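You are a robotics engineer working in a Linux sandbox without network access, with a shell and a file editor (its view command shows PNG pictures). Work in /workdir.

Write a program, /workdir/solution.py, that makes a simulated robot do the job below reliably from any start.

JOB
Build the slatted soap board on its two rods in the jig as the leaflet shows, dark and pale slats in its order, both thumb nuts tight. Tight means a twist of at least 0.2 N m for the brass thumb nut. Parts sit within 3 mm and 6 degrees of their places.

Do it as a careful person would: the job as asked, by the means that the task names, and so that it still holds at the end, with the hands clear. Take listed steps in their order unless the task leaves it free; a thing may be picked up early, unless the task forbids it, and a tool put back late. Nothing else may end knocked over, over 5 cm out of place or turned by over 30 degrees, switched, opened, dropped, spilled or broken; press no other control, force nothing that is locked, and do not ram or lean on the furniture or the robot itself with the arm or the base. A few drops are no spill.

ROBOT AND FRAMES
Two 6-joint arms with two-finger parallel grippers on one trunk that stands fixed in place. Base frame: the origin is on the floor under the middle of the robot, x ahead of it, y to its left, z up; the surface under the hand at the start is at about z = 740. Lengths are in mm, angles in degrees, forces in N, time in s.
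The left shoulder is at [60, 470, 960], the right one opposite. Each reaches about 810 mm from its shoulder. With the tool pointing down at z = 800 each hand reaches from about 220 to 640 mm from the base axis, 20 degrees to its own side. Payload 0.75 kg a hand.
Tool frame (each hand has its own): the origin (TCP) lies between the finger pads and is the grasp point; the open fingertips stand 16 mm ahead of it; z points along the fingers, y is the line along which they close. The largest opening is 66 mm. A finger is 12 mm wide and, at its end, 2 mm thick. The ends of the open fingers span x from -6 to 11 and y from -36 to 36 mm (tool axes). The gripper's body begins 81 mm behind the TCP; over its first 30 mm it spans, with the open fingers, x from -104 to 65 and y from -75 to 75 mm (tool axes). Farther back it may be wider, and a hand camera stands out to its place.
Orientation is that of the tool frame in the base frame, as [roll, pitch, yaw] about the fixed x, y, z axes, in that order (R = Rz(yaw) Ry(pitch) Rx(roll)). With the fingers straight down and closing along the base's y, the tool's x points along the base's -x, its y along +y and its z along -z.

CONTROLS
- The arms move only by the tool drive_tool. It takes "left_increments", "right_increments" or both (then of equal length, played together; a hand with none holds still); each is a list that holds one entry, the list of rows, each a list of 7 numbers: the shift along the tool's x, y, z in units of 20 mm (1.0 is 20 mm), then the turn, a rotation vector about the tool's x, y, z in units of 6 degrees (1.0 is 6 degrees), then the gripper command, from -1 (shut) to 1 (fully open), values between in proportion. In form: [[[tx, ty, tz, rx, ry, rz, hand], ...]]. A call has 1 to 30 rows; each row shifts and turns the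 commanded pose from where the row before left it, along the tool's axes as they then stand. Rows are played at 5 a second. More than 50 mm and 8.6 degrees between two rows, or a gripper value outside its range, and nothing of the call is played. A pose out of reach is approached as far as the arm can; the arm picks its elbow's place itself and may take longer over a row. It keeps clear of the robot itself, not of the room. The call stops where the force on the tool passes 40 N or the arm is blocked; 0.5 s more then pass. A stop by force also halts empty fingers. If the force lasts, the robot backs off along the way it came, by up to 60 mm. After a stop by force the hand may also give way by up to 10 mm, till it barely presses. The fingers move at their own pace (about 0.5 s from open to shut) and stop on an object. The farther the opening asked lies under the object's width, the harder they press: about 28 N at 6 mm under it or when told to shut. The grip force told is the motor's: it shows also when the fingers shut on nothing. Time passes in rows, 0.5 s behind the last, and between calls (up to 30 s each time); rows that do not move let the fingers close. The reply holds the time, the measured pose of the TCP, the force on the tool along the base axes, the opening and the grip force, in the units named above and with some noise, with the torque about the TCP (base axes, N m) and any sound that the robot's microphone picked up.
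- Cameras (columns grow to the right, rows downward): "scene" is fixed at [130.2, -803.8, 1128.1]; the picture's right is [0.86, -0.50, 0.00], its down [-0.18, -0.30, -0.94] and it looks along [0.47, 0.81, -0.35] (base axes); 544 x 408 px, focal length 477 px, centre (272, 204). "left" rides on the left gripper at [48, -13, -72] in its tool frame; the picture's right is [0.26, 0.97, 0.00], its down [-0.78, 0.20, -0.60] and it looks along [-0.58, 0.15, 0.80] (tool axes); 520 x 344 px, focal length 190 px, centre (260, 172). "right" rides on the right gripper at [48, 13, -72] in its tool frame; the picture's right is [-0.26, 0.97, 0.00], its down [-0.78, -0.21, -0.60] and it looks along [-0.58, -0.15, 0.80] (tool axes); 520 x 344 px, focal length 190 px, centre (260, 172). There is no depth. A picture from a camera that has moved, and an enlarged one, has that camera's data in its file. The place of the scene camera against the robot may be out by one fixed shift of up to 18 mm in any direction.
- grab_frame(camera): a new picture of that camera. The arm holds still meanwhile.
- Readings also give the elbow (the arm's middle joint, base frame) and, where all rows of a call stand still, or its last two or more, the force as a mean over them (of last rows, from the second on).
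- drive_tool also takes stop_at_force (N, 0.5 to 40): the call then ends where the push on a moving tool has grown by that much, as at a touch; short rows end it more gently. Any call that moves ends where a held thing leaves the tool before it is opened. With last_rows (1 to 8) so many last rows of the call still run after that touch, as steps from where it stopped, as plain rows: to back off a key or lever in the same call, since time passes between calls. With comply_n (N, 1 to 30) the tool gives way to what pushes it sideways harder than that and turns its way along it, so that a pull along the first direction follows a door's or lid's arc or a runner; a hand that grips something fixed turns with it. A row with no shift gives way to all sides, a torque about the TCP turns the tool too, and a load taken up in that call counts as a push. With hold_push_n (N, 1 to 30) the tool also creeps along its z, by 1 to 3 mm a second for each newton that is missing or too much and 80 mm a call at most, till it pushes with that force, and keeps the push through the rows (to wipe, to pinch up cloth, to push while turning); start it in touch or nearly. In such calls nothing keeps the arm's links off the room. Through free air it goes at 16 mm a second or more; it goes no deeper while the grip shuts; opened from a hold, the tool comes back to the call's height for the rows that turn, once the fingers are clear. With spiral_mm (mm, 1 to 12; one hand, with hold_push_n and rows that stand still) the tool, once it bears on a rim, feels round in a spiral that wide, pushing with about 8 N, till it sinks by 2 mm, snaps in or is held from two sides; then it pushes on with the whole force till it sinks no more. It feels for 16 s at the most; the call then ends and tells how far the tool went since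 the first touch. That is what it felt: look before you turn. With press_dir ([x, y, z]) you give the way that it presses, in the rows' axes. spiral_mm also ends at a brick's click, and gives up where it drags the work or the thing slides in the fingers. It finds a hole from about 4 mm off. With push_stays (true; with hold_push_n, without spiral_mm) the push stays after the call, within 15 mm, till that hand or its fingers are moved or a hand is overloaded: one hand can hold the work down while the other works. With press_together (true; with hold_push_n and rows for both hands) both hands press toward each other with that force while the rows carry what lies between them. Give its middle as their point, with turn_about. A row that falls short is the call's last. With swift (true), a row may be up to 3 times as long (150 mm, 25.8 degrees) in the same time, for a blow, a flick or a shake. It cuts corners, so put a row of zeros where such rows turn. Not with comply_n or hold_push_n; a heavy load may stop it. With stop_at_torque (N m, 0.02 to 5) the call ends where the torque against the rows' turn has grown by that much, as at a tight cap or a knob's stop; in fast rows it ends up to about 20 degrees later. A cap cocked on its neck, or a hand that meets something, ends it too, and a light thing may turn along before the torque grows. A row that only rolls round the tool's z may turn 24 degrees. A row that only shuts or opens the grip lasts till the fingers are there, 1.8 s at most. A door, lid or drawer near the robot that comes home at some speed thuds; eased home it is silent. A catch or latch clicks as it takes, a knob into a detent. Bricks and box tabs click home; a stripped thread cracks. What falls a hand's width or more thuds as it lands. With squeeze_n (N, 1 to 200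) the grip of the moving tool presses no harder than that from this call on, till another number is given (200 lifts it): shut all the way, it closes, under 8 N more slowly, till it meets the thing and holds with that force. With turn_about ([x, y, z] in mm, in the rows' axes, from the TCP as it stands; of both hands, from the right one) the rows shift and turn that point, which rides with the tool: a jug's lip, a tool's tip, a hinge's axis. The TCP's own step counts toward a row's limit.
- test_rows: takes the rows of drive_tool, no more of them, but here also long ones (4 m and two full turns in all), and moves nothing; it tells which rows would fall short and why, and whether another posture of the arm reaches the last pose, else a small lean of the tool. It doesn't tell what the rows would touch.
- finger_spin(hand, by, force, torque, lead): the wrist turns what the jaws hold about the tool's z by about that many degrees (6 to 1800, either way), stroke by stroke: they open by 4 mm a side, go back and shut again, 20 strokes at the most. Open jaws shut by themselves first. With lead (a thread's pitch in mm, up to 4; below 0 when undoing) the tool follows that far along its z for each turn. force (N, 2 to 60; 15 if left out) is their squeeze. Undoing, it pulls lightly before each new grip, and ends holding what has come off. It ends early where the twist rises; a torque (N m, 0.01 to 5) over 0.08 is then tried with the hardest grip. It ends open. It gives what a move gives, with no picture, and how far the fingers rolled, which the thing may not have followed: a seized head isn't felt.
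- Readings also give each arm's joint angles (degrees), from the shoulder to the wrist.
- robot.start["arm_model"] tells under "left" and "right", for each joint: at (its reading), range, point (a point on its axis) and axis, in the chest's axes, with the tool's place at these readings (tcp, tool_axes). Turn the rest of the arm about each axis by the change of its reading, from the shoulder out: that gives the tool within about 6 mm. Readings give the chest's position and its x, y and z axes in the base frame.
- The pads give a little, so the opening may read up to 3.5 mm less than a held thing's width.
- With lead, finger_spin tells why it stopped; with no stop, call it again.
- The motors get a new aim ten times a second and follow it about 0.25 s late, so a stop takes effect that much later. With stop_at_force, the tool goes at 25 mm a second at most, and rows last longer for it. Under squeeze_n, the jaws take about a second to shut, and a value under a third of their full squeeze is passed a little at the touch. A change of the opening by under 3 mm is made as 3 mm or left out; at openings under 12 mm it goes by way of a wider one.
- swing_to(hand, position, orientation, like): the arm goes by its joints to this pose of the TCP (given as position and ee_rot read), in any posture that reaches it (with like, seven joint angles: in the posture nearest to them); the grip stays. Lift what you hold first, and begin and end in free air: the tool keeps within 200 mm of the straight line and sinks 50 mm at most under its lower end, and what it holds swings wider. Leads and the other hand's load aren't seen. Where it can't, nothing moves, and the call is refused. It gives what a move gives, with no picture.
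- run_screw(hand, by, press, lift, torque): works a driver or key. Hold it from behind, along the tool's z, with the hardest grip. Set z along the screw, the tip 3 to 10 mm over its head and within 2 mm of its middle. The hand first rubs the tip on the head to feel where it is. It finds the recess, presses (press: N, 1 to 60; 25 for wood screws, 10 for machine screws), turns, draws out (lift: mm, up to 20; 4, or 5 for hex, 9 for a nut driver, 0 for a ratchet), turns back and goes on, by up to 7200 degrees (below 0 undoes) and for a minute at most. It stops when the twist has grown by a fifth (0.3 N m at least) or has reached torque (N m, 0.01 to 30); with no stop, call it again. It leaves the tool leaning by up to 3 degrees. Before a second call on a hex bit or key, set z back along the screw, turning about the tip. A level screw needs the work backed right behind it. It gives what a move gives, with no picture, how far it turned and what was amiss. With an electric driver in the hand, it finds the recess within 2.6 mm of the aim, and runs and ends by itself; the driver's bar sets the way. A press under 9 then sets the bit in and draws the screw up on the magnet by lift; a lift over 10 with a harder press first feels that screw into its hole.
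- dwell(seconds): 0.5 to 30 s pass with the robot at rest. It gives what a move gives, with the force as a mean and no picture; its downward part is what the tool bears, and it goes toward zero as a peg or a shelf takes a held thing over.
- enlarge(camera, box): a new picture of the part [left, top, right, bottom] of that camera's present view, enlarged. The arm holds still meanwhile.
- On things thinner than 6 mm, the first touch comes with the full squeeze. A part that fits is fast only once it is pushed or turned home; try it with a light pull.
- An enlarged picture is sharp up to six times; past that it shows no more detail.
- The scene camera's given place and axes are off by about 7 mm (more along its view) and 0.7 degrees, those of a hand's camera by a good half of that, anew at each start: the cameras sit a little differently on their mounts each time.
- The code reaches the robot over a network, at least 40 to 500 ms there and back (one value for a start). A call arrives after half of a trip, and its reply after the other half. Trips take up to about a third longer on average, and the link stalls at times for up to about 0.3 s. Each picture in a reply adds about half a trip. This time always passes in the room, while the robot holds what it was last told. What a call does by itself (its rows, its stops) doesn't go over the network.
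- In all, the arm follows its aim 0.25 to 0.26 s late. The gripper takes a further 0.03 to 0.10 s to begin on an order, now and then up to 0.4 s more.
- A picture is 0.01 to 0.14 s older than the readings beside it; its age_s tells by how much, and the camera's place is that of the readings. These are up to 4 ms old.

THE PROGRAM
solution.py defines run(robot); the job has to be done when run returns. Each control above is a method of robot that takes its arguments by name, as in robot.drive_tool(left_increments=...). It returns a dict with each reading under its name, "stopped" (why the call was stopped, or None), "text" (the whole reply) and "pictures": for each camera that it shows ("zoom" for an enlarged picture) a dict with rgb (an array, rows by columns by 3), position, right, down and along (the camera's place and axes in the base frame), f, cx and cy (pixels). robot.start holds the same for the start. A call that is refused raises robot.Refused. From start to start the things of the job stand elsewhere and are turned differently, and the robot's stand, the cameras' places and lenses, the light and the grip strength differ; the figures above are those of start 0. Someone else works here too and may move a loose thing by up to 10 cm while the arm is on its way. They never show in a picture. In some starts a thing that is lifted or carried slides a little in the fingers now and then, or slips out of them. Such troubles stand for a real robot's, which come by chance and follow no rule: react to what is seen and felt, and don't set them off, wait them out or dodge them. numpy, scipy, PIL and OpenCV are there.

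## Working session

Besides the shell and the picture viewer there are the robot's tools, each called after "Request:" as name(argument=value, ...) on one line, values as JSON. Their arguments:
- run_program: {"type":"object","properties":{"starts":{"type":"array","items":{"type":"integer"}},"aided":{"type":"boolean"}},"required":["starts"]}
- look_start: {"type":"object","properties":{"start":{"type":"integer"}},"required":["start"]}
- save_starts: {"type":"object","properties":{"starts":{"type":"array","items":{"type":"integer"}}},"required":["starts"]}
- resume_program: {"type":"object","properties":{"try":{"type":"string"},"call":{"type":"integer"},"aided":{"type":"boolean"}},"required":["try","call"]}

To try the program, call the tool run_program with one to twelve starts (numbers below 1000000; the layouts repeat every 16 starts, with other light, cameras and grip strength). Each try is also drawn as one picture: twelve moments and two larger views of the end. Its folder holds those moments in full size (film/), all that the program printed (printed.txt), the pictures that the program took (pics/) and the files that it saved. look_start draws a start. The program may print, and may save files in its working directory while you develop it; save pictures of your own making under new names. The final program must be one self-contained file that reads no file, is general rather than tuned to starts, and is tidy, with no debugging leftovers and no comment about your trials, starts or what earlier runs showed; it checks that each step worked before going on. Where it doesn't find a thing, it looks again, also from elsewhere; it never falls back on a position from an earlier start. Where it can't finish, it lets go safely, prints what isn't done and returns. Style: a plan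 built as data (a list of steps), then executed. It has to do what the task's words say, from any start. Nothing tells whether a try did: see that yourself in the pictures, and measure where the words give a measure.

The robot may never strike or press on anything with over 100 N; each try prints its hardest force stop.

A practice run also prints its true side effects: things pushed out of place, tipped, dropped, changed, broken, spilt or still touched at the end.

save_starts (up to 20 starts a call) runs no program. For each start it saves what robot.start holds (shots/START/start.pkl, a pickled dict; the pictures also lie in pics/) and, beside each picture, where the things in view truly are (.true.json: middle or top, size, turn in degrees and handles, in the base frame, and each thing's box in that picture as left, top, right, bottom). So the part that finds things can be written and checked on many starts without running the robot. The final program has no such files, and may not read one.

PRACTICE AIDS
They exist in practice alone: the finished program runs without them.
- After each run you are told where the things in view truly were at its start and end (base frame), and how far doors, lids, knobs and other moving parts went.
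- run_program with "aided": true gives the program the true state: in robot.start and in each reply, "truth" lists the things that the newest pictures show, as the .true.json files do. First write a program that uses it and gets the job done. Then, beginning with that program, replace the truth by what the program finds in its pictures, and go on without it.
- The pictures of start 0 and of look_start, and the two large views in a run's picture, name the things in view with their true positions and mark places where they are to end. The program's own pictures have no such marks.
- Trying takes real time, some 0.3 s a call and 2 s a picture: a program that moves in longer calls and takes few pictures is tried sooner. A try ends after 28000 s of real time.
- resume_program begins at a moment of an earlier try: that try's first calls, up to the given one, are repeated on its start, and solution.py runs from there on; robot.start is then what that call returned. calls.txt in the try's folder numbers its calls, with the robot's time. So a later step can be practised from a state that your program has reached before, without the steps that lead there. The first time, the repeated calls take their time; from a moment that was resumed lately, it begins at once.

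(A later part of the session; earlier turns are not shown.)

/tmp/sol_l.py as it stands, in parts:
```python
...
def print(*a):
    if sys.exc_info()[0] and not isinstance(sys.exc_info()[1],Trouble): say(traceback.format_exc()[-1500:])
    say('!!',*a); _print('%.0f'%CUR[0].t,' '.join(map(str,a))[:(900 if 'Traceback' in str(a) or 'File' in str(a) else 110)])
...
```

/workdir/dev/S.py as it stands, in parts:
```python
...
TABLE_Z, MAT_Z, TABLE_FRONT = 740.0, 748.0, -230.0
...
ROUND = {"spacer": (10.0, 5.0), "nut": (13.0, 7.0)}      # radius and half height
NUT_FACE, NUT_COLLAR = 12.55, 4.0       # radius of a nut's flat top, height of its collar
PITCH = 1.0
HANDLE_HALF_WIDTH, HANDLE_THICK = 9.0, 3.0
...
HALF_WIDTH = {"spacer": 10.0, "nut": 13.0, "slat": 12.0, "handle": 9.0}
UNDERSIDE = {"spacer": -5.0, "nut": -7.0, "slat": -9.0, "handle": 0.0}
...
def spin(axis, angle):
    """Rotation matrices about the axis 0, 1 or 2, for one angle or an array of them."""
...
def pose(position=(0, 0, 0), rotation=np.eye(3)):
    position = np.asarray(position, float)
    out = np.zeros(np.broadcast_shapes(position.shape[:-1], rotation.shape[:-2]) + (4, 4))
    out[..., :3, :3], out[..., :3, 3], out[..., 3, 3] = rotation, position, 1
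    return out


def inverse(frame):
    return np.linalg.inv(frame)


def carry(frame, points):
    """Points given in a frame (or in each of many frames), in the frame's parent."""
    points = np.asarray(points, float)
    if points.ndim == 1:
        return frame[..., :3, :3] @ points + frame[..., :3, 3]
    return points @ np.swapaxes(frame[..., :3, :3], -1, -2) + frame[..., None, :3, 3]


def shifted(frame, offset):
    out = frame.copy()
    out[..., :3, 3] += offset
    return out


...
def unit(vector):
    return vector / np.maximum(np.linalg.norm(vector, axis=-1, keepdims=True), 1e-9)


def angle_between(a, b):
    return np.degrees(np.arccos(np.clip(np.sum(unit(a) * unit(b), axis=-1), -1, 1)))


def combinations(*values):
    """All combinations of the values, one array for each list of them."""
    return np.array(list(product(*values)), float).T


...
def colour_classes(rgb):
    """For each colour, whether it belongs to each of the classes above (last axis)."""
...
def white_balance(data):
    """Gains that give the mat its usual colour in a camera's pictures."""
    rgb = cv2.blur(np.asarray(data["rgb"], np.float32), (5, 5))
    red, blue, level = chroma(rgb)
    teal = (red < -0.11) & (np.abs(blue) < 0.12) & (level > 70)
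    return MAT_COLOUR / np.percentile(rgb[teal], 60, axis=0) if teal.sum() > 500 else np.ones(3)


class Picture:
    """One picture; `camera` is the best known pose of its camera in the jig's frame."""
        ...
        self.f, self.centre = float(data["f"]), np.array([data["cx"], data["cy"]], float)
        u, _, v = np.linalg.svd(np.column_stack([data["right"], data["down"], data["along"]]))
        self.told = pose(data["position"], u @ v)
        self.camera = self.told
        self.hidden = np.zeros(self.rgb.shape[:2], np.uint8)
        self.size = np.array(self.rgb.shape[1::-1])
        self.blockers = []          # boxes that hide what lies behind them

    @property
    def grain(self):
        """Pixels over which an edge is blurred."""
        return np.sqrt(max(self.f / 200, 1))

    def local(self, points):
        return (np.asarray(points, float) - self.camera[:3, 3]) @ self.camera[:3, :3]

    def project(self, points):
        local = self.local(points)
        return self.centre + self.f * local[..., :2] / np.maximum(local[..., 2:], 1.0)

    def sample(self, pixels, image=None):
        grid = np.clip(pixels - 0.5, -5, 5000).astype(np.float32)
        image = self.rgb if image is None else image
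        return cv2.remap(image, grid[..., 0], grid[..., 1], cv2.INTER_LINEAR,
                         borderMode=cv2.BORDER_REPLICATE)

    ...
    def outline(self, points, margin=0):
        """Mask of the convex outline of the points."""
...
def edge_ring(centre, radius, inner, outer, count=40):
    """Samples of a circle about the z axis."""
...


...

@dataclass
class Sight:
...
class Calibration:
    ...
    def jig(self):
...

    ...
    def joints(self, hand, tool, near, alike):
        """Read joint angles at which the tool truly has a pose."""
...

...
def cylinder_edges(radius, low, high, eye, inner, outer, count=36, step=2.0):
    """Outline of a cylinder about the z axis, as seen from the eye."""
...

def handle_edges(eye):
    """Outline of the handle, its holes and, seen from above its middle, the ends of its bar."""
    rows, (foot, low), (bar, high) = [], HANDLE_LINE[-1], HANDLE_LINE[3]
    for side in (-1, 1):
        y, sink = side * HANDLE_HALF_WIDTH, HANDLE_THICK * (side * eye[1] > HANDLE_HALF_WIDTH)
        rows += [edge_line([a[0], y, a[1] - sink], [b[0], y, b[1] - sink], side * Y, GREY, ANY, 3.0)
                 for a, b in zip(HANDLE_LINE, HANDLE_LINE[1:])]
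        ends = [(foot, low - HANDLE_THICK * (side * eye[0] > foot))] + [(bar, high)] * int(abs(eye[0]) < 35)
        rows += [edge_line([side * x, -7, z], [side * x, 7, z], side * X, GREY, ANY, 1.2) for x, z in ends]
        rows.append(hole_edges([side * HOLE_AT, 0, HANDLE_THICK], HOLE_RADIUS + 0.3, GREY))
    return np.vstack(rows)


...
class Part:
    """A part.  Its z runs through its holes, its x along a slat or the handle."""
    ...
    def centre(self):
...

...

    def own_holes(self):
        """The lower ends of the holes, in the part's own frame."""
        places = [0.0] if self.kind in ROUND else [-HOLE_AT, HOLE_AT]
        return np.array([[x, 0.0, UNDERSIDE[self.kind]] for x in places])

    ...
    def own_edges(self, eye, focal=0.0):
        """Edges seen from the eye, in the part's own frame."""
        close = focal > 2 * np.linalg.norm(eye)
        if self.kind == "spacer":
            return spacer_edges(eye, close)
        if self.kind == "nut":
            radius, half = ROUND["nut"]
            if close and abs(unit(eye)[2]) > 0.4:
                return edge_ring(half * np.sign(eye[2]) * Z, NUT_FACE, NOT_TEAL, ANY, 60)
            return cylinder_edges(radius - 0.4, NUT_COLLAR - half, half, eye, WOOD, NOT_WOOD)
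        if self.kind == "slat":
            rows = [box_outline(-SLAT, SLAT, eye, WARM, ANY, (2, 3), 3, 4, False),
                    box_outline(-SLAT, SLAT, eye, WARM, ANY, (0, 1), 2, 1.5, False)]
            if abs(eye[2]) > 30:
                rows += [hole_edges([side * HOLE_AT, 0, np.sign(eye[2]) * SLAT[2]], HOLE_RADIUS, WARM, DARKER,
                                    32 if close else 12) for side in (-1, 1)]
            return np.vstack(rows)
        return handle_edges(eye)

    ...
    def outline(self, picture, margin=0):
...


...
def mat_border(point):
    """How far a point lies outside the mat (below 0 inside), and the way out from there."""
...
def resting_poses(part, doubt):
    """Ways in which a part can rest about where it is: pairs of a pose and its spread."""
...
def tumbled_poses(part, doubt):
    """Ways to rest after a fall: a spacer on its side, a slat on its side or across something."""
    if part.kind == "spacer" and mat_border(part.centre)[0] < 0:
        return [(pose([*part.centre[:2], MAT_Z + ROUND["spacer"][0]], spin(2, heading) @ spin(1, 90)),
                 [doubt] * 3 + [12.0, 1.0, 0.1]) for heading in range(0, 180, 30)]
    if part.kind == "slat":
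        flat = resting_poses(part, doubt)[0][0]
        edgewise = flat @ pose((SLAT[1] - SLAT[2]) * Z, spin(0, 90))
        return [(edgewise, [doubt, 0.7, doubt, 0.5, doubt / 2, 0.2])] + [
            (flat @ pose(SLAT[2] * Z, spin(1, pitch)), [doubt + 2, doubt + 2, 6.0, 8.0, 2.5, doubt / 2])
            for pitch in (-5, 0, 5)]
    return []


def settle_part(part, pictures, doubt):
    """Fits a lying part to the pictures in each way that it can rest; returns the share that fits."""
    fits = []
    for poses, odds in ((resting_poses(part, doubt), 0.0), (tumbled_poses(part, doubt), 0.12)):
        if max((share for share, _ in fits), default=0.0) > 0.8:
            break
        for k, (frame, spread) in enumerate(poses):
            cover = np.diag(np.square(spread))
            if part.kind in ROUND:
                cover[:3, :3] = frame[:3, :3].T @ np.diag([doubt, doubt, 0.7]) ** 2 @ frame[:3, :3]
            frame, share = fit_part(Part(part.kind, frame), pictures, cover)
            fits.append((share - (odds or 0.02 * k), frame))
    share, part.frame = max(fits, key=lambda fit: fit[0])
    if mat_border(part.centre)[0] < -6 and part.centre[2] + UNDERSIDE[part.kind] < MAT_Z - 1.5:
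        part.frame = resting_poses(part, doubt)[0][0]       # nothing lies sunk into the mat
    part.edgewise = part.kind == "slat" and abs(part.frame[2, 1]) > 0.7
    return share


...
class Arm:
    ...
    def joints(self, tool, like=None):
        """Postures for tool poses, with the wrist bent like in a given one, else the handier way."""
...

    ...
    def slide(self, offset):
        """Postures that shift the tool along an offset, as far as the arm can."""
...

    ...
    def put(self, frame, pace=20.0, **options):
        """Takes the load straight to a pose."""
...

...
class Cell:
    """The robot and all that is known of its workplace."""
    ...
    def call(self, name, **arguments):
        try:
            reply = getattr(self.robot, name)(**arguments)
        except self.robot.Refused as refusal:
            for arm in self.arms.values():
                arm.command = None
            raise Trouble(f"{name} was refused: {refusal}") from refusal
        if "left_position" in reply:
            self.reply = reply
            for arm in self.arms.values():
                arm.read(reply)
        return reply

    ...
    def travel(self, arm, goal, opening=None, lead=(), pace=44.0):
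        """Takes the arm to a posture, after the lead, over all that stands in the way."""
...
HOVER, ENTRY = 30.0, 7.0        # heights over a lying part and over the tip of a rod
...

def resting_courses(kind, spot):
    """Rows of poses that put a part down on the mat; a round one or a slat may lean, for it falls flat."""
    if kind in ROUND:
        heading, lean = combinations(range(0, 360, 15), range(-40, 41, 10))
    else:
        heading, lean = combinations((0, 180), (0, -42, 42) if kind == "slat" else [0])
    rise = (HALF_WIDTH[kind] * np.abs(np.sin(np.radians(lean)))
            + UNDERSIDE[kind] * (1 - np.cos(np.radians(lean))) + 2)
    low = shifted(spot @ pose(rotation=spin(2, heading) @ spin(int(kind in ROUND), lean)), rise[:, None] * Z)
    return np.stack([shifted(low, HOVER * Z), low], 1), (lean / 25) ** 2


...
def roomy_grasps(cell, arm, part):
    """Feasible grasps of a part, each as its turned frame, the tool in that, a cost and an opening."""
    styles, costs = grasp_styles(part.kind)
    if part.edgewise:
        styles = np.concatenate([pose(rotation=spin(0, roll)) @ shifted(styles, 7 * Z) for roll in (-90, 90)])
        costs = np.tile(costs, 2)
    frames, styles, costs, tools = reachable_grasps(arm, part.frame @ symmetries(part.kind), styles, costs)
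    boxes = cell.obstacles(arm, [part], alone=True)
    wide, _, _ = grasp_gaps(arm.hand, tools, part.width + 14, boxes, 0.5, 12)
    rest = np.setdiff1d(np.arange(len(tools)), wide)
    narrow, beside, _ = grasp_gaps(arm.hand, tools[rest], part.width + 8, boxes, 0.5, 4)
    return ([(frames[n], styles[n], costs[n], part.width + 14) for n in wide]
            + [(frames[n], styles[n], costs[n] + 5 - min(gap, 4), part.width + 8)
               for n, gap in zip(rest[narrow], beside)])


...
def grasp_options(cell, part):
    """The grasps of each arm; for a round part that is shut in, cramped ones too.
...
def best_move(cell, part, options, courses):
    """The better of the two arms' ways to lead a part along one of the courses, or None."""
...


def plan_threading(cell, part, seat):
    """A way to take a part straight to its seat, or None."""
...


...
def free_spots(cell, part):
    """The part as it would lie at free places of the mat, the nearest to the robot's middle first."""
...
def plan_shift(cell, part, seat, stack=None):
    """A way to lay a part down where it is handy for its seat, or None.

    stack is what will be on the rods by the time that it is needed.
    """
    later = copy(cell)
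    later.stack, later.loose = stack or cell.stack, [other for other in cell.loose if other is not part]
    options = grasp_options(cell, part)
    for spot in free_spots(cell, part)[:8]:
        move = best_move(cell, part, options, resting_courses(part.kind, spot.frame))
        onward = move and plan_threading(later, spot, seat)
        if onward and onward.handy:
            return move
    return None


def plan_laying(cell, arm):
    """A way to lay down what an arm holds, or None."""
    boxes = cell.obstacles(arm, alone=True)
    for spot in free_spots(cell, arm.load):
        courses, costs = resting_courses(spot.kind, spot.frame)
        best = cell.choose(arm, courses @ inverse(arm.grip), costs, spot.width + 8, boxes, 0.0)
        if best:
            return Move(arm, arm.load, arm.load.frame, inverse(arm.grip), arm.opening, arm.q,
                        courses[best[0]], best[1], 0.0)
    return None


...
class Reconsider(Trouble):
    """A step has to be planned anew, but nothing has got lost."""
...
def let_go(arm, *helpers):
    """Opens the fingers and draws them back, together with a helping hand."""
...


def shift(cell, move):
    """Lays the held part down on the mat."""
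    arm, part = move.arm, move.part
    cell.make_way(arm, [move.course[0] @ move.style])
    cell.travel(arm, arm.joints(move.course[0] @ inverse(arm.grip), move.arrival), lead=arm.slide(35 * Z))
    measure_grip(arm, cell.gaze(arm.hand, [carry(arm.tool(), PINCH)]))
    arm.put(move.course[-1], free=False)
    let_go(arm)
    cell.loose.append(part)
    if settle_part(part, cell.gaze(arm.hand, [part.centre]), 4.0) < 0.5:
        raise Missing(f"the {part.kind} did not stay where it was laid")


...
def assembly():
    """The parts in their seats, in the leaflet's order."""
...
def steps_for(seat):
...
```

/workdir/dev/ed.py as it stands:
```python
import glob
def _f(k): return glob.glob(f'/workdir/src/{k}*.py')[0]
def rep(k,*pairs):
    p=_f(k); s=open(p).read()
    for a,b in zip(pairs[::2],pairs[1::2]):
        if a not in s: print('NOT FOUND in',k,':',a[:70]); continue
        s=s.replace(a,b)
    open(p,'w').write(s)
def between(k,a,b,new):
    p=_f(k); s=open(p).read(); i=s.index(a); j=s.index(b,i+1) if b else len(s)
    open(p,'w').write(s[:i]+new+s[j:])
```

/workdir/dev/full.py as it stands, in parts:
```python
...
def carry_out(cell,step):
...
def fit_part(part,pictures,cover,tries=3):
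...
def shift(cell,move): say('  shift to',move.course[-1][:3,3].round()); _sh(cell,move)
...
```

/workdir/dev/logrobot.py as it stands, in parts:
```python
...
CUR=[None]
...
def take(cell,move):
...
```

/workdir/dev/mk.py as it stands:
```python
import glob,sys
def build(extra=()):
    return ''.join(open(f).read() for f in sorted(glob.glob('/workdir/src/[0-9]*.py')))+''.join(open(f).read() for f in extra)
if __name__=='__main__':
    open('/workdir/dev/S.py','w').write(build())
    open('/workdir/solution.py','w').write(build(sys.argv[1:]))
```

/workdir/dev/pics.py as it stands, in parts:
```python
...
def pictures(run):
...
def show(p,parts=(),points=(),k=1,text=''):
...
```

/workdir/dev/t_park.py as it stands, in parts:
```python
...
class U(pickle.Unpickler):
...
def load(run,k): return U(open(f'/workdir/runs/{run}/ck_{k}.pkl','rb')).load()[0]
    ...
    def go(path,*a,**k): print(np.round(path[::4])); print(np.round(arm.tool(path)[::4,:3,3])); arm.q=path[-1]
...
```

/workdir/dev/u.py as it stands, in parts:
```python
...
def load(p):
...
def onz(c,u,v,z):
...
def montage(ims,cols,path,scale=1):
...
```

```bash
cd /workdir/dev; python3 - <<'E'
from ed import *
rep('10','''NUT_FACE, NUT_COLLAR = 12.55, 4.0       # radius of a nut's flat top, height of its collar
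''','''NUT_FACE, NUT_BORE = 12.55, 4.2         # radii of a nut's flat top and of the mouth of its bore
NUT_COLLAR = (7.7, 4.0)                 # radius and height
''')
rep('40','''def handle_edges(eye):''','''def nut_edges(eye, close):
    """The rings on a nut's top or underside in a close view of that; else its outline."""
    radius, half = ROUND["nut"]
    neck = NUT_COLLAR[1] - half
    if close and unit(eye)[2] > 0.4:
        return edge_ring(half * Z, NUT_FACE, NOT_TEAL, ANY, 60)
    head, collar, rows = (radius - 0.4, neck, half), (NUT_COLLAR[0], -half, neck), []
    for shown, (reach, low, high) in ((head, collar), (collar, head)):
        edges = cylinder_edges(*shown, eye, WOOD, NOT_WOOD)
        x, y, z = (edges[:, :3] + unit(eye - edges[:, :3]) * np.arange(-30, 31)[:, None, None]).T
        rows.append(edges[~np.any((np.hypot(x, y) < reach) & (z > low - 0.1) & (z < high + 0.1), axis=1)])
    if close and unit(eye)[2] < -0.4:
        rows += [edge_ring(-half * Z, ring, NOT_TEAL, ANY, 24) for ring in (NUT_COLLAR[0], NUT_BORE)]
    return np.vstack(rows)


def handle_edges(eye):''',
'''            radius, half = ROUND["nut"]
            if close and abs(unit(eye)[2]) > 0.4:
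                return edge_ring(half * np.sign(eye[2]) * Z, NUT_FACE, NOT_TEAL, ANY, 60)
            return cylinder_edges(radius - 0.4, NUT_COLLAR - half, half, eye, WOOD, NOT_WOOD)
''','''            return nut_edges(eye, close)
''',
'''    """Ways to rest after a fall: a spacer on its side, a slat on its side or across something."""
    if part.kind == "spacer" and mat_border(part.centre)[0] < 0:
        return [(pose([*part.centre[:2], MAT_Z + ROUND["spacer"][0]], spin(2, heading) @ spin(1, 90)),
                 [doubt] * 3 + [12.0, 1.0, 0.1]) for heading in range(0, 180, 30)]
''','''    """Ways to rest after a fall: a round part on its rim, a slat on its side or across something."""
    if part.kind in ROUND:
        level = MAT_Z if mat_border(part.centre)[0] < 0 else TABLE_Z
        return [(pose([*part.centre[:2], level + ROUND[part.kind][0]], spin(2, heading) @ spin(1, 90)),
                 [doubt] * 3 + [12.0, 1.0, 0.1])
                for heading in range(0, 360 if part.kind == "nut" else 180, 30)]
''')
E
python3 mk.py; cat > t_rim.py <<'E'
from pics import *
import sys,time
R='../runs/030_start4010/pics/'; ims=[]
J=np.array([478.,0,0])
for n in (713,716,719,743,786,810,813,836):
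    fs=[R+f'{n}_right',R+f'{n+1}_zoom']
    if not os.path.exists(fs[0]+'.png'): continue
    ds=[u.load(f) for f in fs]; g=white_balance(u.load(R+'708_right'))
    ps=[Picture(d,'right',g) for d in ds]
    z=ps[1]; m=colour_classes(z.rgb)[...,WOOD]; vv,uu=np.nonzero(m); c=u.onz(ds[1],np.median(uu),np.median(vv),753.)
    true=np.array([653,-417,753.])
    for p in ps: p.camera=shifted(p.told,true-c-J); p.n=n
    part=Part('nut',pose(true-J+[1.5,-1,-6])); t=time.time()
    s=settle_part(part,ps,2.5)
    print(n,'%.2f'%s,part.centre,part.frame[:3,2],'eye %.2f'%unit(carry(inverse(part.frame),z.camera[:3,3]))[2],'%.1fs'%(time.time()-t))
    ims.append(show(z,[part],text='%.2f'%s))
u.montage(ims,3,'m.png')
E
OMP_NUM_THREADS=1 python3 t_rim.py
```

```text
713 0.71 [ 176.04 -416.81  752.16] [-1.    0.07  0.03] eye -0.28 0.7s
716 0.84 [ 176.59 -417.11  752.72] [-1.    0.07  0.03] eye 0.43 0.7s
719 0.56 [ 174.45 -416.97  753.69] [-1.    0.08  0.02] eye 0.10 0.9s
743 0.66 [ 175.77 -416.65  753.36] [-1.    0.07  0.01] eye -0.02 0.9s
786 0.76 [ 176.18 -416.69  752.43] [-1.    0.07  0.03] eye -0.24 0.8s
810 0.52 [ 175.16 -416.75  753.44] [-1.    0.07 -0.  ] eye 0.10 0.9s
813 0.58 [ 175.41 -416.86  752.23] [-1.    0.08  0.01] eye -0.09 0.9s
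836 0.67 [ 175.88 -415.98  753.01] [-1.    0.08  0.01] eye 0.03 0.9s
```

View /workdir/dev/m.png

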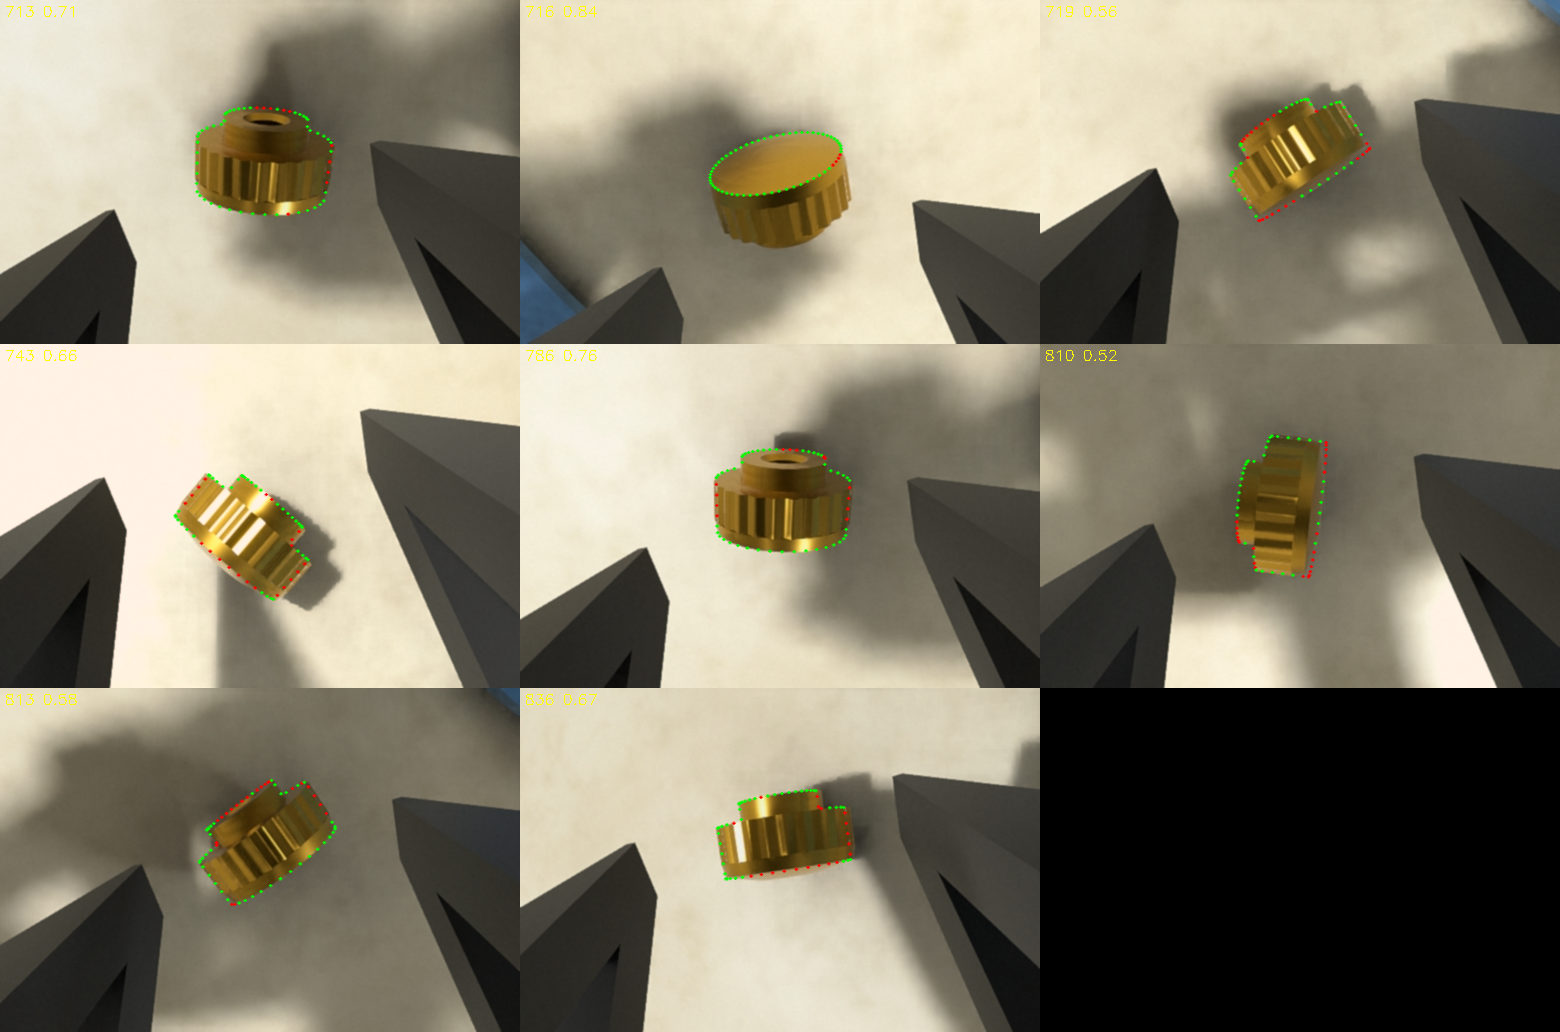

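```bash
cd /workdir/dev; python3 - <<'E'
from ed import *
rep('40','''    def own_holes(self):
        """The lower ends''','''    @property
    def upturned(self):
        return self.kind == "nut" and self.frame[2, 2] < -0.7

    def own_holes(self):
        """The lower ends''',
'''def settle_part(part, pictures, doubt):
    """Fits a lying part to the pictures in each way that it can rest; returns the share that fits."""
    fits = []
    for poses, odds in ((resting_poses(part, doubt), 0.0), (tumbled_poses(part, doubt), 0.12)):
''','''def upturned_fit(nut, pictures, doubt):
    """Share and pose of a nut upside down, if the last picture is close and shows its dark bore; else None."""
    picture = pictures[-1]
    if picture.f < 2 * np.linalg.norm(picture.local(nut.centre)):
        return None
    over = Part(nut.kind, resting_poses(nut, doubt)[0][0] @ pose(rotation=spin(0, 180)))
    frame, share = fit_part(over, pictures, np.diag([doubt, doubt, 0.7, 1.0, 1.0, 0.1]) ** 2)
    rings = [edge_ring(UNDERSIDE["nut"] * Z, radius, ANY, ANY, 16)[:, :3] for radius in (1.2, 6.0)]
    bore, collar = picture.sample(picture.project(carry(frame, np.array(rings)))).mean(-1)
    return (share, frame) if share > 0.5 and np.median(bore) < 0.7 * np.percentile(collar, 25) else None


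def settle_part(part, pictures, doubt):
    """Fits a lying part to the pictures in each way that it can rest; returns the share that fits."""
    upturned = part.kind == "nut" and upturned_fit(part, pictures, doubt)
    if upturned:
        share, part.frame = upturned
        return share
    fits, tumble_odds = [], 0.06 if part.kind == "nut" else 0.12
    for poses, odds in ((resting_poses(part, doubt), 0.0), (tumbled_poses(part, doubt), tumble_odds)):
''')
between('70','def resting_courses','@dataclass','''def resting_courses(part, spot):
    """Rows of poses that put a part down on the mat; a round one or a slat may lean, for it falls flat.

    A nut that is upside down gets only about as far as its rim in one go.
    """
    kind, drop = part.kind, 0.0
    if part.upturned:
        heading, lean, drop = combinations(range(0, 360, 15), np.r_[-100:-59:10, 60:101:10], (0, 10, 20))
    elif kind in ROUND:
        heading, lean = combinations(range(0, 360, 15), range(-40, 41, 10))
    else:
        heading, lean = combinations((0, 180), (0, -42, 42) if kind == "slat" else [0])
    rise = (HALF_WIDTH[kind] * np.abs(np.sin(np.radians(lean)))
            + UNDERSIDE[kind] * (1 - np.abs(np.cos(np.radians(lean)))) + 2 + drop)
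    low = shifted(spot @ pose(rotation=spin(2, heading) @ spin(int(kind in ROUND), lean)), rise[:, None] * Z)
    return np.stack([shifted(low, HOVER * Z), low], 1), (lean / 25) ** 2 + drop / 3


''')
rep('70','resting_courses(part.kind, spot.frame)','resting_courses(part, spot.frame)',
'resting_courses(spot.kind, spot.frame)','resting_courses(arm.load, spot.frame)',
'''        costs = np.tile(costs, 2)
''','''        costs = np.tile(costs, 2)
    if part.upturned:
        styles = pose(2 * Z, spin(0, 180)) @ styles
''',
'''    if part.edgewise:
        return None''','''    if part.edgewise or part.upturned:
        return None''')
rep('90','''        shift(cell, move)
    return bool(move)''','''        shift(cell, move)
        if part.kind == "nut" and part.frame[2, 2] < 0.7:
            raise Reconsider("the nut does not stand upright yet")
    return bool(move)''')
E
cat > inj2.py <<'E'

def job(R):
    c=Cell(R); c.survey()
    nuts=sorted([p for p in c.loose if p.kind=='nut'],key=lambda p:-p.frame[2,2])
    h=int(abs(R.start['left_position'][0])*10)%4; lean=90 if h==0 else 140
    for nut in nuts:
        for _ in range(2):
            mv=None; opts=grasp_options(c,nut)
            for spot in free_spots(c,nut)[:5]:
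                hd,ln,dr=combinations(range(0,360,15),(-lean,lean),(0,10,20,30,45,60,80))
                low=shifted(spot.frame@pose(rotation=spin(2,hd)@spin(1,ln)),(9+dr)[:,None]*Z)
                mv=best_move(c,nut,opts,(np.stack([shifted(low,30*Z),low],1),dr/3))
                if mv: break
            if not mv: break
            try: take(c,mv); break
            except Reconsider: mv=None
        if mv: break
    arm=mv.arm
    c.travel(arm,arm.joints(mv.course[0]@inverse(arm.grip),mv.arrival),lead=arm.slide(35*Z)); arm.put(mv.course[-1],free=False); let_go(arm)
    print('INJECTED',lean,mv.course[-1][:3,3].round()); c.unsure=True
    others=[p.centre.copy() for p in nuts if p is not nut]
    sv=Cell.survey
    def survey(self):
        sv(self)
        for p in self.loose:
            p.out_of_way=True
            if p.kind=='nut':
                if any(np.linalg.norm(p.centre-o)<15 for o in others): p.shade='x'
                else: print('nut',p.centre.round(),p.frame[:3,2].round(1))
    Cell.survey=survey
    step=steps_for(assembly()[-2])[0]; step.attempts=7
    print('RESULT',carry_out(c,step))
E
python3 mk.py logrobot.py full.py inj2.py; cat > t_up.py <<'E'
from t_park import *
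import time
np.set_printoptions(precision=1,suppress=True,linewidth=170)
c=load('027_start2015',2)
class R: pass
r=R(); r.n=0; r.t=0; m.CUR[0]=r
seats=m.assembly(); c.stack=seats[:-1]; seat=seats[-1]
print(c.calibration.jig()[:3,3])
for name,fr in (('over',m.pose([-90,-150,755],m.spin(0,180))),('rim',m.pose([175,-417,753],m.spin(1,-90))),('rim',m.pose([-70,-60,761],m.spin(2,60)@m.spin(1,-90)))):
    p=m.Part('nut',fr); c.loose=[p]; t=time.time()
    for mv in (m.plan_threading(c,p,seat.frame),m.plan_shift(c,p,seat.frame)):
        print(name,mv and (mv.arm.hand,round(mv.cost,1),'tool z',(mv.taken@mv.style)[:3,2],'->',(mv.course[-1]@mv.style)[:3,2],'end',mv.course[-1][:3,3],'lean %.0f'%m.angle_between(mv.course[-1][:3,2],m.Z)),'%.1f'%(time.time()-t))
E
OMP_NUM_THREADS=1 python3 t_up.py; python3 - <<'E'
import pickle,glob
for d in sorted(glob.glob('/workdir/shots/*/start.pkl')):
    s=pickle.load(open(d,'rb')); print(d.split('/')[-2],int(abs(s['left_position'][0])*10)%4,end='; ')
E
```

```text
[475. -57.   0.]
over None 1.5
over ('right', np.float64(8.7), 'tool z', array([ 0.7, -0.2, -0.6]), '->', array([ 0.8,  0.4, -0.5]), 'end', array([-85. ,  55. , 764.6]), 'lean 70') 1.5
rim ('right', np.float64(4.6), 'tool z', array([ 0.8, -0.2, -0.6]), '->', array([ 0.6,  0.1, -0.8]), 'end', array([  0.,  95., 922.]), 'lean 0') 0.9
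rim ('right', np.float64(1.0), 'tool z', array([ 0.9,  0. , -0.5]), '->', array([ 0.5,  0.1, -0.9]), 'end', array([-85.,  55., 757.]), 'lean 0') 0.9
rim ('right', np.float64(3.6), 'tool z', array([ 0.4,  0.7, -0.6]), '->', array([ 0.6,  0.1, -0.8]), 'end', array([  0.,  95., 922.]), 'lean 0') 1.1
rim ('right', np.float64(0.3), 'tool z', array([ 0.4,  0.7, -0.6]), '->', array([ 0.5,  0.1, -0.8]), 'end', array([-85.,  55., 757.]), 'lean 0') 1.1
0 3; 1 1; 10 3; 1000 1; 101 0; 102 0; 103 3; 104 0; 105 3; 106 2; 107 2; 108 1; 109 3; 11 2; 110 3; 111 2; 112 1; 113 1; 114 2; 115 3; 116 1; 117 2; 118 3; 119 0; 12 3; 120 0; 121 2; 122 1; 123 0; 124 3; 125 0; 126 1; 127 3; 128 0; 129 3; 13 0; 130 1; 131 1; 132 1; 133 1; 134 1; 135 3; 136 0; 137 0; 138 0; 139 2; 14 3; 140 3; 141 1; 142 2; 143 1; 144 0; 145 1; 146 0; 147 2; 148 0; 149 3; 15 3; 150 0; 151 1; 152 0; 153 2; 154 0; 155 1; 156 1; 157 2; 158 0; 159 1; 16 3; 160 0; 2 0; 20001 0; 3 3; 300002 1; 3004 2; 3014 3; 33 3; 4 0; 5 3; 50 3; 6 3; 67 3; 7 3; 765432 1; 8 1; 9 1; 
```

Request:
run_program(starts=[1,8,11,4])

```text
start 1: the program ran to its end; ended at 68 s after 35 calls; force stops 0; side effects: none; picture: runs/031_start1/film.png
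truly, at the start (base frame, mm): slat spacer middle [431.0, -138.0, 753.0], turned 19.0 degrees; slat spacer middle [401.0, -352.0, 753.0], turned 76.0 degrees; pale ash slat middle [485.0, 200.0, 757.0], turned 179.0 degrees; slat spacer middle [574.0, -438.0, 753.0], turned 25.0 degrees; slat spacer middle [590.0, -73.0, 753.0], turned 46.0 degrees; dark teak slat middle [448.0, 85.0, 757.0], turned 0.0 degrees; slat spacer middle [324.0, -113.0, 753.0], turned -175.0 degrees; slat spacer middle [301.0, -270.0, 753.0], turned 130.0 degrees; dark teak slat middle [448.0, 301.0, 757.0], turned 0.0 degrees; slat spacer middle [518.0, -107.0, 753.0], turned -10.0 degrees; slat spacer middle [532.0, -431.0, 753.0], turned 95.0 degrees; pale ash slat middle [448.0, 247.0, 757.0], turned 0.0 degrees; slat spacer middle [301.0, -202.0, 753.0], turned -87.0 degrees; slat spacer middle [451.0, -309.0, 753.0], turned -159.0 degrees; dark teak slat middle [448.0, 139.0, 757.0], turned 0.0 degrees; steel hanging handle middle [358.0, -100.0, 763.0], turned -90.0 degrees
truly, at the end (base frame, mm): slat spacer middle [431.0, -138.0, 753.0], turned 19.0 degrees; slat spacer middle [401.0, -352.0, 753.0], turned 76.0 degrees; pale ash slat middle [485.0, 200.0, 757.0], turned 179.0 degrees; slat spacer middle [574.0, -438.0, 753.0], turned 25.0 degrees; slat spacer middle [590.0, -73.0, 753.0], turned 46.0 degrees; dark teak slat middle [448.0, 85.0, 757.0], turned 0.0 degrees; slat spacer middle [324.0, -113.0, 753.0], turned -175.0 degrees; slat spacer middle [301.0, -270.0, 753.0], turned 130.0 degrees; dark teak slat middle [448.0, 301.0, 757.0], turned 0.0 degrees; slat spacer middle [518.0, -107.0, 753.0], turned -10.0 degrees; slat spacer middle [532.0, -431.0, 753.0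], turned 95.0 degrees; pale ash slat middle [448.0, 247.0, 757.0], turned 0.0 degrees; slat spacer middle [301.0, -202.0, 753.0], turned -87.0 degrees; slat spacer middle [451.0, -309.0, 753.0], turned -159.0 degrees; dark teak slat middle [448.0, 139.0, 757.0], turned 0.0 degrees; steel hanging handle middle [358.0, -100.0, 763.0], turned -90.0 degrees
68 st):
  File "solution.py", line 2625, in run
    try: job(R)
         ~~~^^^
  File "solution.py", line 2649, in job
    c.travel(arm,arm.joints(mv.course[0]@inverse(arm.grip),mv.arrival),lead=arm.slide(35*Z)); arm.put(mv.course[-1],free=False); let_go(arm)
                                                                                                                                 ~~~~~~^^^^^
  File "solution.py", line 2018, in let_go
    draw_back(arm, *helpers)
    ~~~~~~~~~^^^^^^^^^^^^^^^
  File "solution.py", line 2011, in draw_back
    follow({arm: arm.slide(arm.tool()[:3, 2] * -42 + 8 * Z) for arm in arms}, 25.0, free=False)
    ~~~~~~^^^^^^^^^^^^^^^^^^^^^^^^^^^^^^^^^^^^^^^^^^^^^^^^^^^^^^^^^^^^^^^^^^^^^^^^^^^^^^^^^^^^^
  File "solution.py", line 1246, in follow
    raise Trouble(f"an arm was stopped: {stopped}")
<run_path>.Trouble: an arm was stopped: it did not follow its rows

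start 8: the program ran to its end; ended at 62 s after 31 calls; force stops 0; side effects: none; picture: runs/031_start8/film.png
truly, at the start (base frame, mm): slat spacer middle [524.0, -205.0, 753.0], turned -51.0 degrees; slat spacer middle [382.0, -297.0, 750.0], turned -176.0 degrees; pale ash slat middle [548.0, 193.0, 757.0], turned 0.0 degrees; slat spacer middle [425.0, -332.0, 753.0], turned -40.0 degrees; slat spacer middle [666.0, -222.0, 753.0], turned 9.0 degrees; dark teak slat middle [548.0, 85.0, 757.0], turned 0.0 degrees; slat spacer middle [701.0, -359.0, 753.0], turned -148.0 degrees; slat spacer middle [423.0, -281.0, 753.0], turned -39.0 degrees; dark teak slat middle [548.0, 301.0, 757.0], turned 0.0 degrees; slat spacer middle [649.0, -77.0, 753.0], turned 89.0 degrees; slat spacer middle [490.0, -419.0, 753.0], turned 29.0 degrees; pale ash slat middle [548.0, 247.0, 757.0], turned 0.0 degrees; slat spacer middle [405.0, -386.0, 753.0], turned 80.0 degrees; slat spacer middle [520.0, -117.0, 753.0], turned -94.0 degrees; dark teak slat middle [548.0, 139.0, 757.0], turned 0.0 degrees; steel hanging handle middle [458.0, -100.0, 763.0], turned -90.0 degrees
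truly, at the end (base frame, mm): slat spacer middle [524.0, -205.0, 753.0], turned -51.0 degrees; slat spacer middle [383.0, -297.0, 750.0], turned -176.0 degrees; pale ash slat middle [548.0, 193.0, 757.0], turned 0.0 degrees; slat spacer middle [425.0, -332.0, 753.0], turned -40.0 degrees; slat spacer middle [666.0, -222.0, 753.0], turned 9.0 degrees; dark teak slat middle [548.0, 85.0, 757.0], turned 0.0 degrees; slat spacer middle [701.0, -359.0, 753.0], turned -148.0 degrees; slat spacer middle [423.0, -281.0, 753.0], turned -40.0 degrees; dark teak slat middle [548.0, 301.0, 757.0], turned 0.0 degrees; slat spacer middle [649.0, -77.0, 753.0], turned 89.0 degrees; slat spacer middle [490.0, -419.0, 753.0], turned 28.0 degrees; pale ash slat middle [548.0, 247.0, 757.0], turned 0.0 degrees; slat spacer middle [405.0, -386.0, 753.0], turned 80.0 degrees; slat spacer middle [520.0, -117.0, 753.0], turned -94.0 degrees; dark teak slat middle [548.0, 139.0, 757.0], turned 0.0 degrees; steel hanging handle middle [458.0, -100.0, 763.0], turned -90.0 degrees
62 INJECTED 140 [-160.  130.  764.]
62 Traceback (most recent call last):
  File "solution.py", line 2625, in run
    try: job(R)
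         ~~~^^^
  File "solution.py", line 2662, in job
    print('RESULT',carry_out(c,step))
                   ~~~~~~~~~^^^^^^^^
  File "solution.py", line 2564, in carry_out
    k=[s is step for s in PLAN].index(True)
ValueError: True is not in list

start 11: the program ran to its end; ended at 86 s after 36 calls; force stops 0; side effects: none; picture: runs/031_start11/film.png
truly, at the start (base frame, mm): slat spacer middle [433.0, 21.0, 753.0], turned -102.0 degrees; slat spacer middle [589.0, -323.0, 753.0], turned -56.0 degrees; pale ash slat middle [448.0, 293.0, 757.0], turned 0.0 degrees; slat spacer middle [520.0, -357.0, 753.0], turned -91.0 degrees; slat spacer middle [520.0, -71.0, 753.0], turned -41.0 degrees; dark teak slat middle [448.0, 185.0, 757.0], turned 0.0 degrees; slat spacer middle [355.0, -294.0, 753.0], turned 84.0 degrees; slat spacer middle [291.0, -220.0, 753.0], turned -86.0 degrees; dark teak slat middle [417.0, 428.0, 756.0], turned 10.0 degrees; slat spacer middle [431.0, -113.0, 753.0], turned -27.0 degrees; slat spacer middle [276.0, -27.0, 749.0], turned -87.0 degrees; pale ash slat middle [448.0, 347.0, 757.0], turned 0.0 degrees; slat spacer middle [303.0, -265.0, 753.0], turned 8.0 degrees; slat spacer middle [465.0, -168.0, 753.0], turned -176.0 degrees; dark teak slat middle [448.0, 239.0, 757.0], turned 0.0 degrees; steel hanging handle middle [347.0, 12.0, 763.0], turned 103.0 degrees
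truly, at the end (base frame, mm): slat spacer middle [433.0, 21.0, 753.0], turned -102.0 degrees; slat spacer middle [589.0, -323.0, 753.0], turned -56.0 degrees; pale ash slat middle [448.0, 293.0, 757.0], turned 0.0 degrees; slat spacer middle [520.0, -357.0, 753.0], turned -92.0 degrees; slat spacer middle [520.0, -71.0, 753.0], turned -41.0 degrees; dark teak slat middle [448.0, 185.0, 757.0], turned 0.0 degrees; slat spacer middle [355.0, -294.0, 753.0], turned 84.0 degrees; slat spacer middle [291.0, -220.0, 753.0], turned -86.0 degrees; dark teak slat middle [417.0, 428.0, 756.0], turned 10.0 degrees; slat spacer middle [431.0, -113.0, 753.0], turned -27.0 degrees; slat spacer middle [276.0, -27.0, 749.0], turned -87.0 degrees; pale ash slat middle [448.0, 347.0, 757.0], turned 0.0 degrees; slat spacer middle [303.0, -265.0, 753.0], turned 8.0 degrees; slat spacer middle [465.0, -168.0, 753.0], turned -176.0 degrees; dark teak slat middle [448.0, 239.0, 757.0], turned 0.0 degrees; steel hanging handle middle [347.0, 12.0, 763.0], turned 103.0 degrees
86 INJECTED 140 [-85.  55. 824.]
86 Traceback (most recent call last):
  File "solution.py", line 2625, in run
    try: job(R)
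         ~~~^^^
  File "solution.py", line 2662, in job
    print('RESULT',carry_out(c,step))
                   ~~~~~~~~~^^^^^^^^
  File "solution.py", line 2564, in carry_out
    k=[s is step for s in PLAN].index(True)
ValueError: True is not in list

start 4: the program ran to its end; ended at 48 s after 25 calls; force stops 0; side effects: none; picture: runs/031_start4/film.png
truly, at the start (base frame, mm): slat spacer middle [342.0, -300.0, 753.0], turned 157.0 degrees; slat spacer middle [614.0, -326.0, 750.0], turned 46.0 degrees; pale ash slat middle [448.0, 143.0, 757.0], turned 0.0 degrees; slat spacer middle [475.0, -441.0, 753.0], turned 157.0 degrees; slat spacer middle [585.0, -155.0, 753.0], turned -41.0 degrees; dark teak slat middle [445.0, 20.0, 757.0], turned -177.0 degrees; slat spacer middle [356.0, -433.0, 753.0], turned 53.0 degrees; slat spacer middle [318.0, -465.0, 753.0], turned 99.0 degrees; dark teak slat middle [448.0, 251.0, 757.0], turned 0.0 degrees; slat spacer middle [571.0, -351.0, 753.0], turned 141.0 degrees; slat spacer middle [306.0, -374.0, 753.0], turned 144.0 degrees; pale ash slat middle [448.0, 197.0, 757.0], turned 0.0 degrees; slat spacer middle [295.0, -291.0, 753.0], turned -104.0 degrees; slat spacer middle [519.0, -127.0, 753.0], turned 24.0 degrees; dark teak slat middle [448.0, 89.0, 757.0], turned 0.0 degrees; steel hanging handle middle [358.0, -150.0, 763.0], turned -90.0 degrees
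truly, at the end (base frame, mm): slat spacer middle [342.0, -300.0, 753.0], turned 157.0 degrees; slat spacer middle [614.0, -326.0, 750.0], turned 46.0 degrees; pale ash slat middle [448.0, 143.0, 757.0], turned 0.0 degrees; slat spacer middle [475.0, -441.0, 753.0], turned 157.0 degrees; slat spacer middle [585.0, -155.0, 753.0], turned -41.0 degrees; dark teak slat middle [445.0, 20.0, 757.0], turned -177.0 degrees; slat spacer middle [356.0, -433.0, 753.0], turned 54.0 degrees; slat spacer middle [318.0, -465.0, 753.0], turned 99.0 degrees; dark teak slat middle [448.0, 251.0, 757.0], turned 0.0 degrees; slat spacer middle [571.0, -351.0, 753.0], turned 141.0 degrees; slat spacer middle [306.0, -374.0, 753.0], turned 144.0 degrees; pale ash slat middle [448.0, 197.0, 757.0], turned 0.0 degrees; slat spacer middle [295.0, -291.0, 753.0], turned -104.0 degrees; slat spacer middle [519.0, -127.0, 753.0], turned 25.0 degrees; dark teak slat middle [448.0, 89.0, 757.0], turned 0.0 degrees; steel hanging handle middle [358.0, -150.0, 763.0], turned -90.0 degrees
48 Traceback (most recent call last):
  File "solution.py", line 2625, in run
    try: job(R)
         ~~~^^^
  File "solution.py", line 2645, in job
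    try: take(c,mv); break
         ~~~~^^^^^^
  File "solution.py", line 2557, in take
    say('take',move.part.kind,move.arm.hand,c0.round(),'tilt %.0f cost %.1f'%(t,move.cost)); _take(cell,move); say('  held %.1f'%move.arm.opening,(move.part.centre-c0).round(1))
                                                                                             ~~~~~^^^^^^^^^^^
  File "solution.py", line 1985, in take
    raise Missing(f"the {part.kind} is not where it was")
<run_path>.Missing: the nut is not where it was
```

```bash
cd /workdir/runs; tail -6 031_start4/log.txt | cut -c1-200 | head -3; grep -v '^ ' 031_start4/log.txt | head -5 | cut -c1-420; grep -E 'take|close|settle|held' 031_start{1,8,11,4}/log.txt | grep -v File | cut -c1-150; cd ../dev; python3 - <<'E'
import u,glob,os,pickle
fs=sorted(glob.glob('/workdir/runs/031_start4/pics/*.png'),key=lambda f:int(os.path.basename(f).split('_')[0]))
ims=fs[-2:]+[sorted(glob.glob(f'/workdir/runs/031_start{n}/film/*.png'))[k] for n,k in ((1,-2),(1,-1),(8,-2),(8,-1))]
u.montage(ims,3,'m.png')
for name,k,r in pickle.load(open('/workdir/runs/031_start1/log.pkl','rb'))[0][-4:]:
    print(name,r['stopped'],r['right_position'],r['right_contact_force'],r['right_joint angles'],r['left_position'],r['left_contact_force'],r['left_joint angles'])
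E
sed -n 1,299p ../src/50_arm.py | grep -n -A32 '^def follow'
```

```text
    say('take',move.part.kind,move.arm.hand,c0.round(),'tilt %.0f cost %.1f'%(t,move.cost)); _take(cell,move); say('  held %.1f'%move.arm.opening,(move.part.centre-c0).round(1))
                                                                                             ~~~~~^^^^^^^^^^^
  File "solution.py", line 1985, in take
13 #4   swing left [ -51.   24.   80. -100.   10.  -66.] [ -51.   23.   82. -101.  -10.  -67.]
28 #14   swing right [ 18. -19. 138.  72.  10. 105.] [ 19. -20. 138.  71. -10. 107.]
37 #21 survey [5, 1, 2, 10] [('sld', -30, 401, 757), ('slp', -30, 347, 758), ('slp', -30, 293, 757), ('sld', -30, 239, 757), ('sld', -33, 170, 757), ('ha', -120, 0, 748), ('nu', 139, -227, 750), ('nu', -167, -32, 755), ('sp', -172, -225, 754), ('sp', 107, -5, 753), ('sp', -122, -283, 753), ('sp', -3, -292, 753), ('sp', 93, -201, 753), ('sp', -136, -151, 753), ('sp', -160, -315, 753), ('sp', 41, 22, 753), ('sp', 137, 
37 #21 take nut right [-167.  -32.  755.] tilt 38 cost 0.1
48 #25   close fit nut 0.00 [-167.1  -31.8  755. ] lean 0
031_start1/log.txt:36 #21 take nut right [ 124. -289.  755.] tilt 50 cost 23.3
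031_start1/log.txt:49 #26   close fit nut 0.92 [ 124.1 -289.1  753.9] lean 0
031_start1/log.txt:53 #28   settle 2 [-0.8 -0.3 -2. ]
031_start1/log.txt:54 #29   held 24.7 [ 0.2  0.1 -1.1]
031_start8/log.txt:37 #21 take nut right [-173.  -85.  755.] tilt 66 cost 3.5
031_start8/log.txt:45 #24   close fit nut 0.97 [-173.8  -85.2  755. ] lean 0
031_start8/log.txt:48 #25   settle 1 [-0.5  0.2 -0.7]
031_start8/log.txt:49 #26   held 24.8 [-0.8  0.3  0.3]
031_start11/log.txt:44 #21 take nut right [  36. -313.  755.] tilt 50 cost 23.3
031_start11/log.txt:61 #26   close fit nut 0.96 [  35.2 -310.6  754.6] lean 0
031_start11/log.txt:68 #29   settle 2 [-0.1 -0.4  0.5]
031_start11/log.txt:70 #30   held 25.1 [-0.7  1.9 -0.2]
031_start4/log.txt:37 #21 take nut right [-167.  -32.  755.] tilt 38 cost 0.1
031_start4/log.txt:48 #25   close fit nut 0.00 [-167.1  -31.8  755. ] lean 0
031_start4/log.txt:    try: take(c,mv); break
031_start4/log.txt:    say('take',move.part.kind,move.arm.hand,c0.round(),'tilt %.0f cost %.1f'%(t,move.cost)); _take(cell,move); say('  held %.1f'%mo
drive_tool None [400.7, 30.7, 851.0] [-2.2, -3.7, -2.2] [66.8, 50.9, 0.0, 96.6, 40.2, -64.2, -20.4] [386.3, 333.0, 956.1] [-0.7, 0.4, 0.7] [32.0, -14.4, 0.0, 134.5, 145.9, -30.5, 59.6]
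drive_tool None [400.3, 32.2, 823.8] [1.6, 1.5, -2.7] [66.9, 55.5, 0.0, 94.0, 39.4, -66.1, -18.1] [386.3, 333.0, 956.1] [-0.6, 0.0, 0.5] [32.0, -14.4, 0.0, 134.5, 145.9, -30.5, 59.6]
drive_tool None [400.4, 32.3, 824.0] [-1.1, -4.6, 2.8] [66.9, 55.5, 0.0, 94.0, 39.5, -66.1, -18.1] [386.3, 333.0, 956.1] [-0.7, 0.0, 1.3] [32.0, -14.4, 0.0, 134.5, 145.9, -30.5, 59.6]
drive_tool None [371.2, 17.6, 826.3] [4.1, 9.0, -11.7] [69.8, 52.6, 0.0, 100.9, 41.5, -69.5, -16.2] [386.3, 333.0, 956.1] [-0.2, 0.6, 1.1] [32.0, -14.4, 0.0, 134.5, 145.9, -30.5, 59.6]
185:def follow(paths, pace, opening=None, free=True):
186-    """Moves one arm or both, in step, through their postures and lets them come to rest.
187-
188-    A new opening is taken halfway; free tells that nothing is in the way.
189-    """
190-    count, plans, ways = max(arm.row_count(path, pace) for arm, path in paths.items()), {}, {}
191-    for arm, path in paths.items():
192-        commands, ways[arm] = arm.steer(arm.paced(path, count))
193-        later = arm.asked_opening if opening is None else opening
194-        plans[arm] = arm.rows(commands + [commands[-1], commands[-1], arm.aim(path[-1])],
195-                              chain([arm.asked_opening] * (count // 2), repeat(later)))
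196-    stopped = drive(plans)
197-    if stopped:
198-        raise Trouble(f"an arm was stopped: {stopped}")
199-    if free:
200-        for arm, path in paths.items():
201-            arm.learn_band(path[-1], ways[arm])
202-
203-
204-# ---------------------------------------------------------------------------------------------
205-# Keeping clear
206-
207-
208-def beads(a, b, radius, step):
209-    """Spheres in a row, each as a centre and a radius."""
210-    count = int(np.linalg.norm(np.subtract(b, a)) / step) + 2
211-    return np.column_stack([np.linspace(a, b, count), np.full(count, radius)])
212-
213-
214-def hand_spheres(hand, opening):
215-    """Spheres that stand for the gripper, in the tool's frame, with a little air about its body."""
216-    camera = [57.0, 15.0 if hand == "right" else -15.0, -85.0]
217-    rows = [beads([x, -63, -89], [x, 63, -89], 17, 14) for x in (-9, 9)]
```

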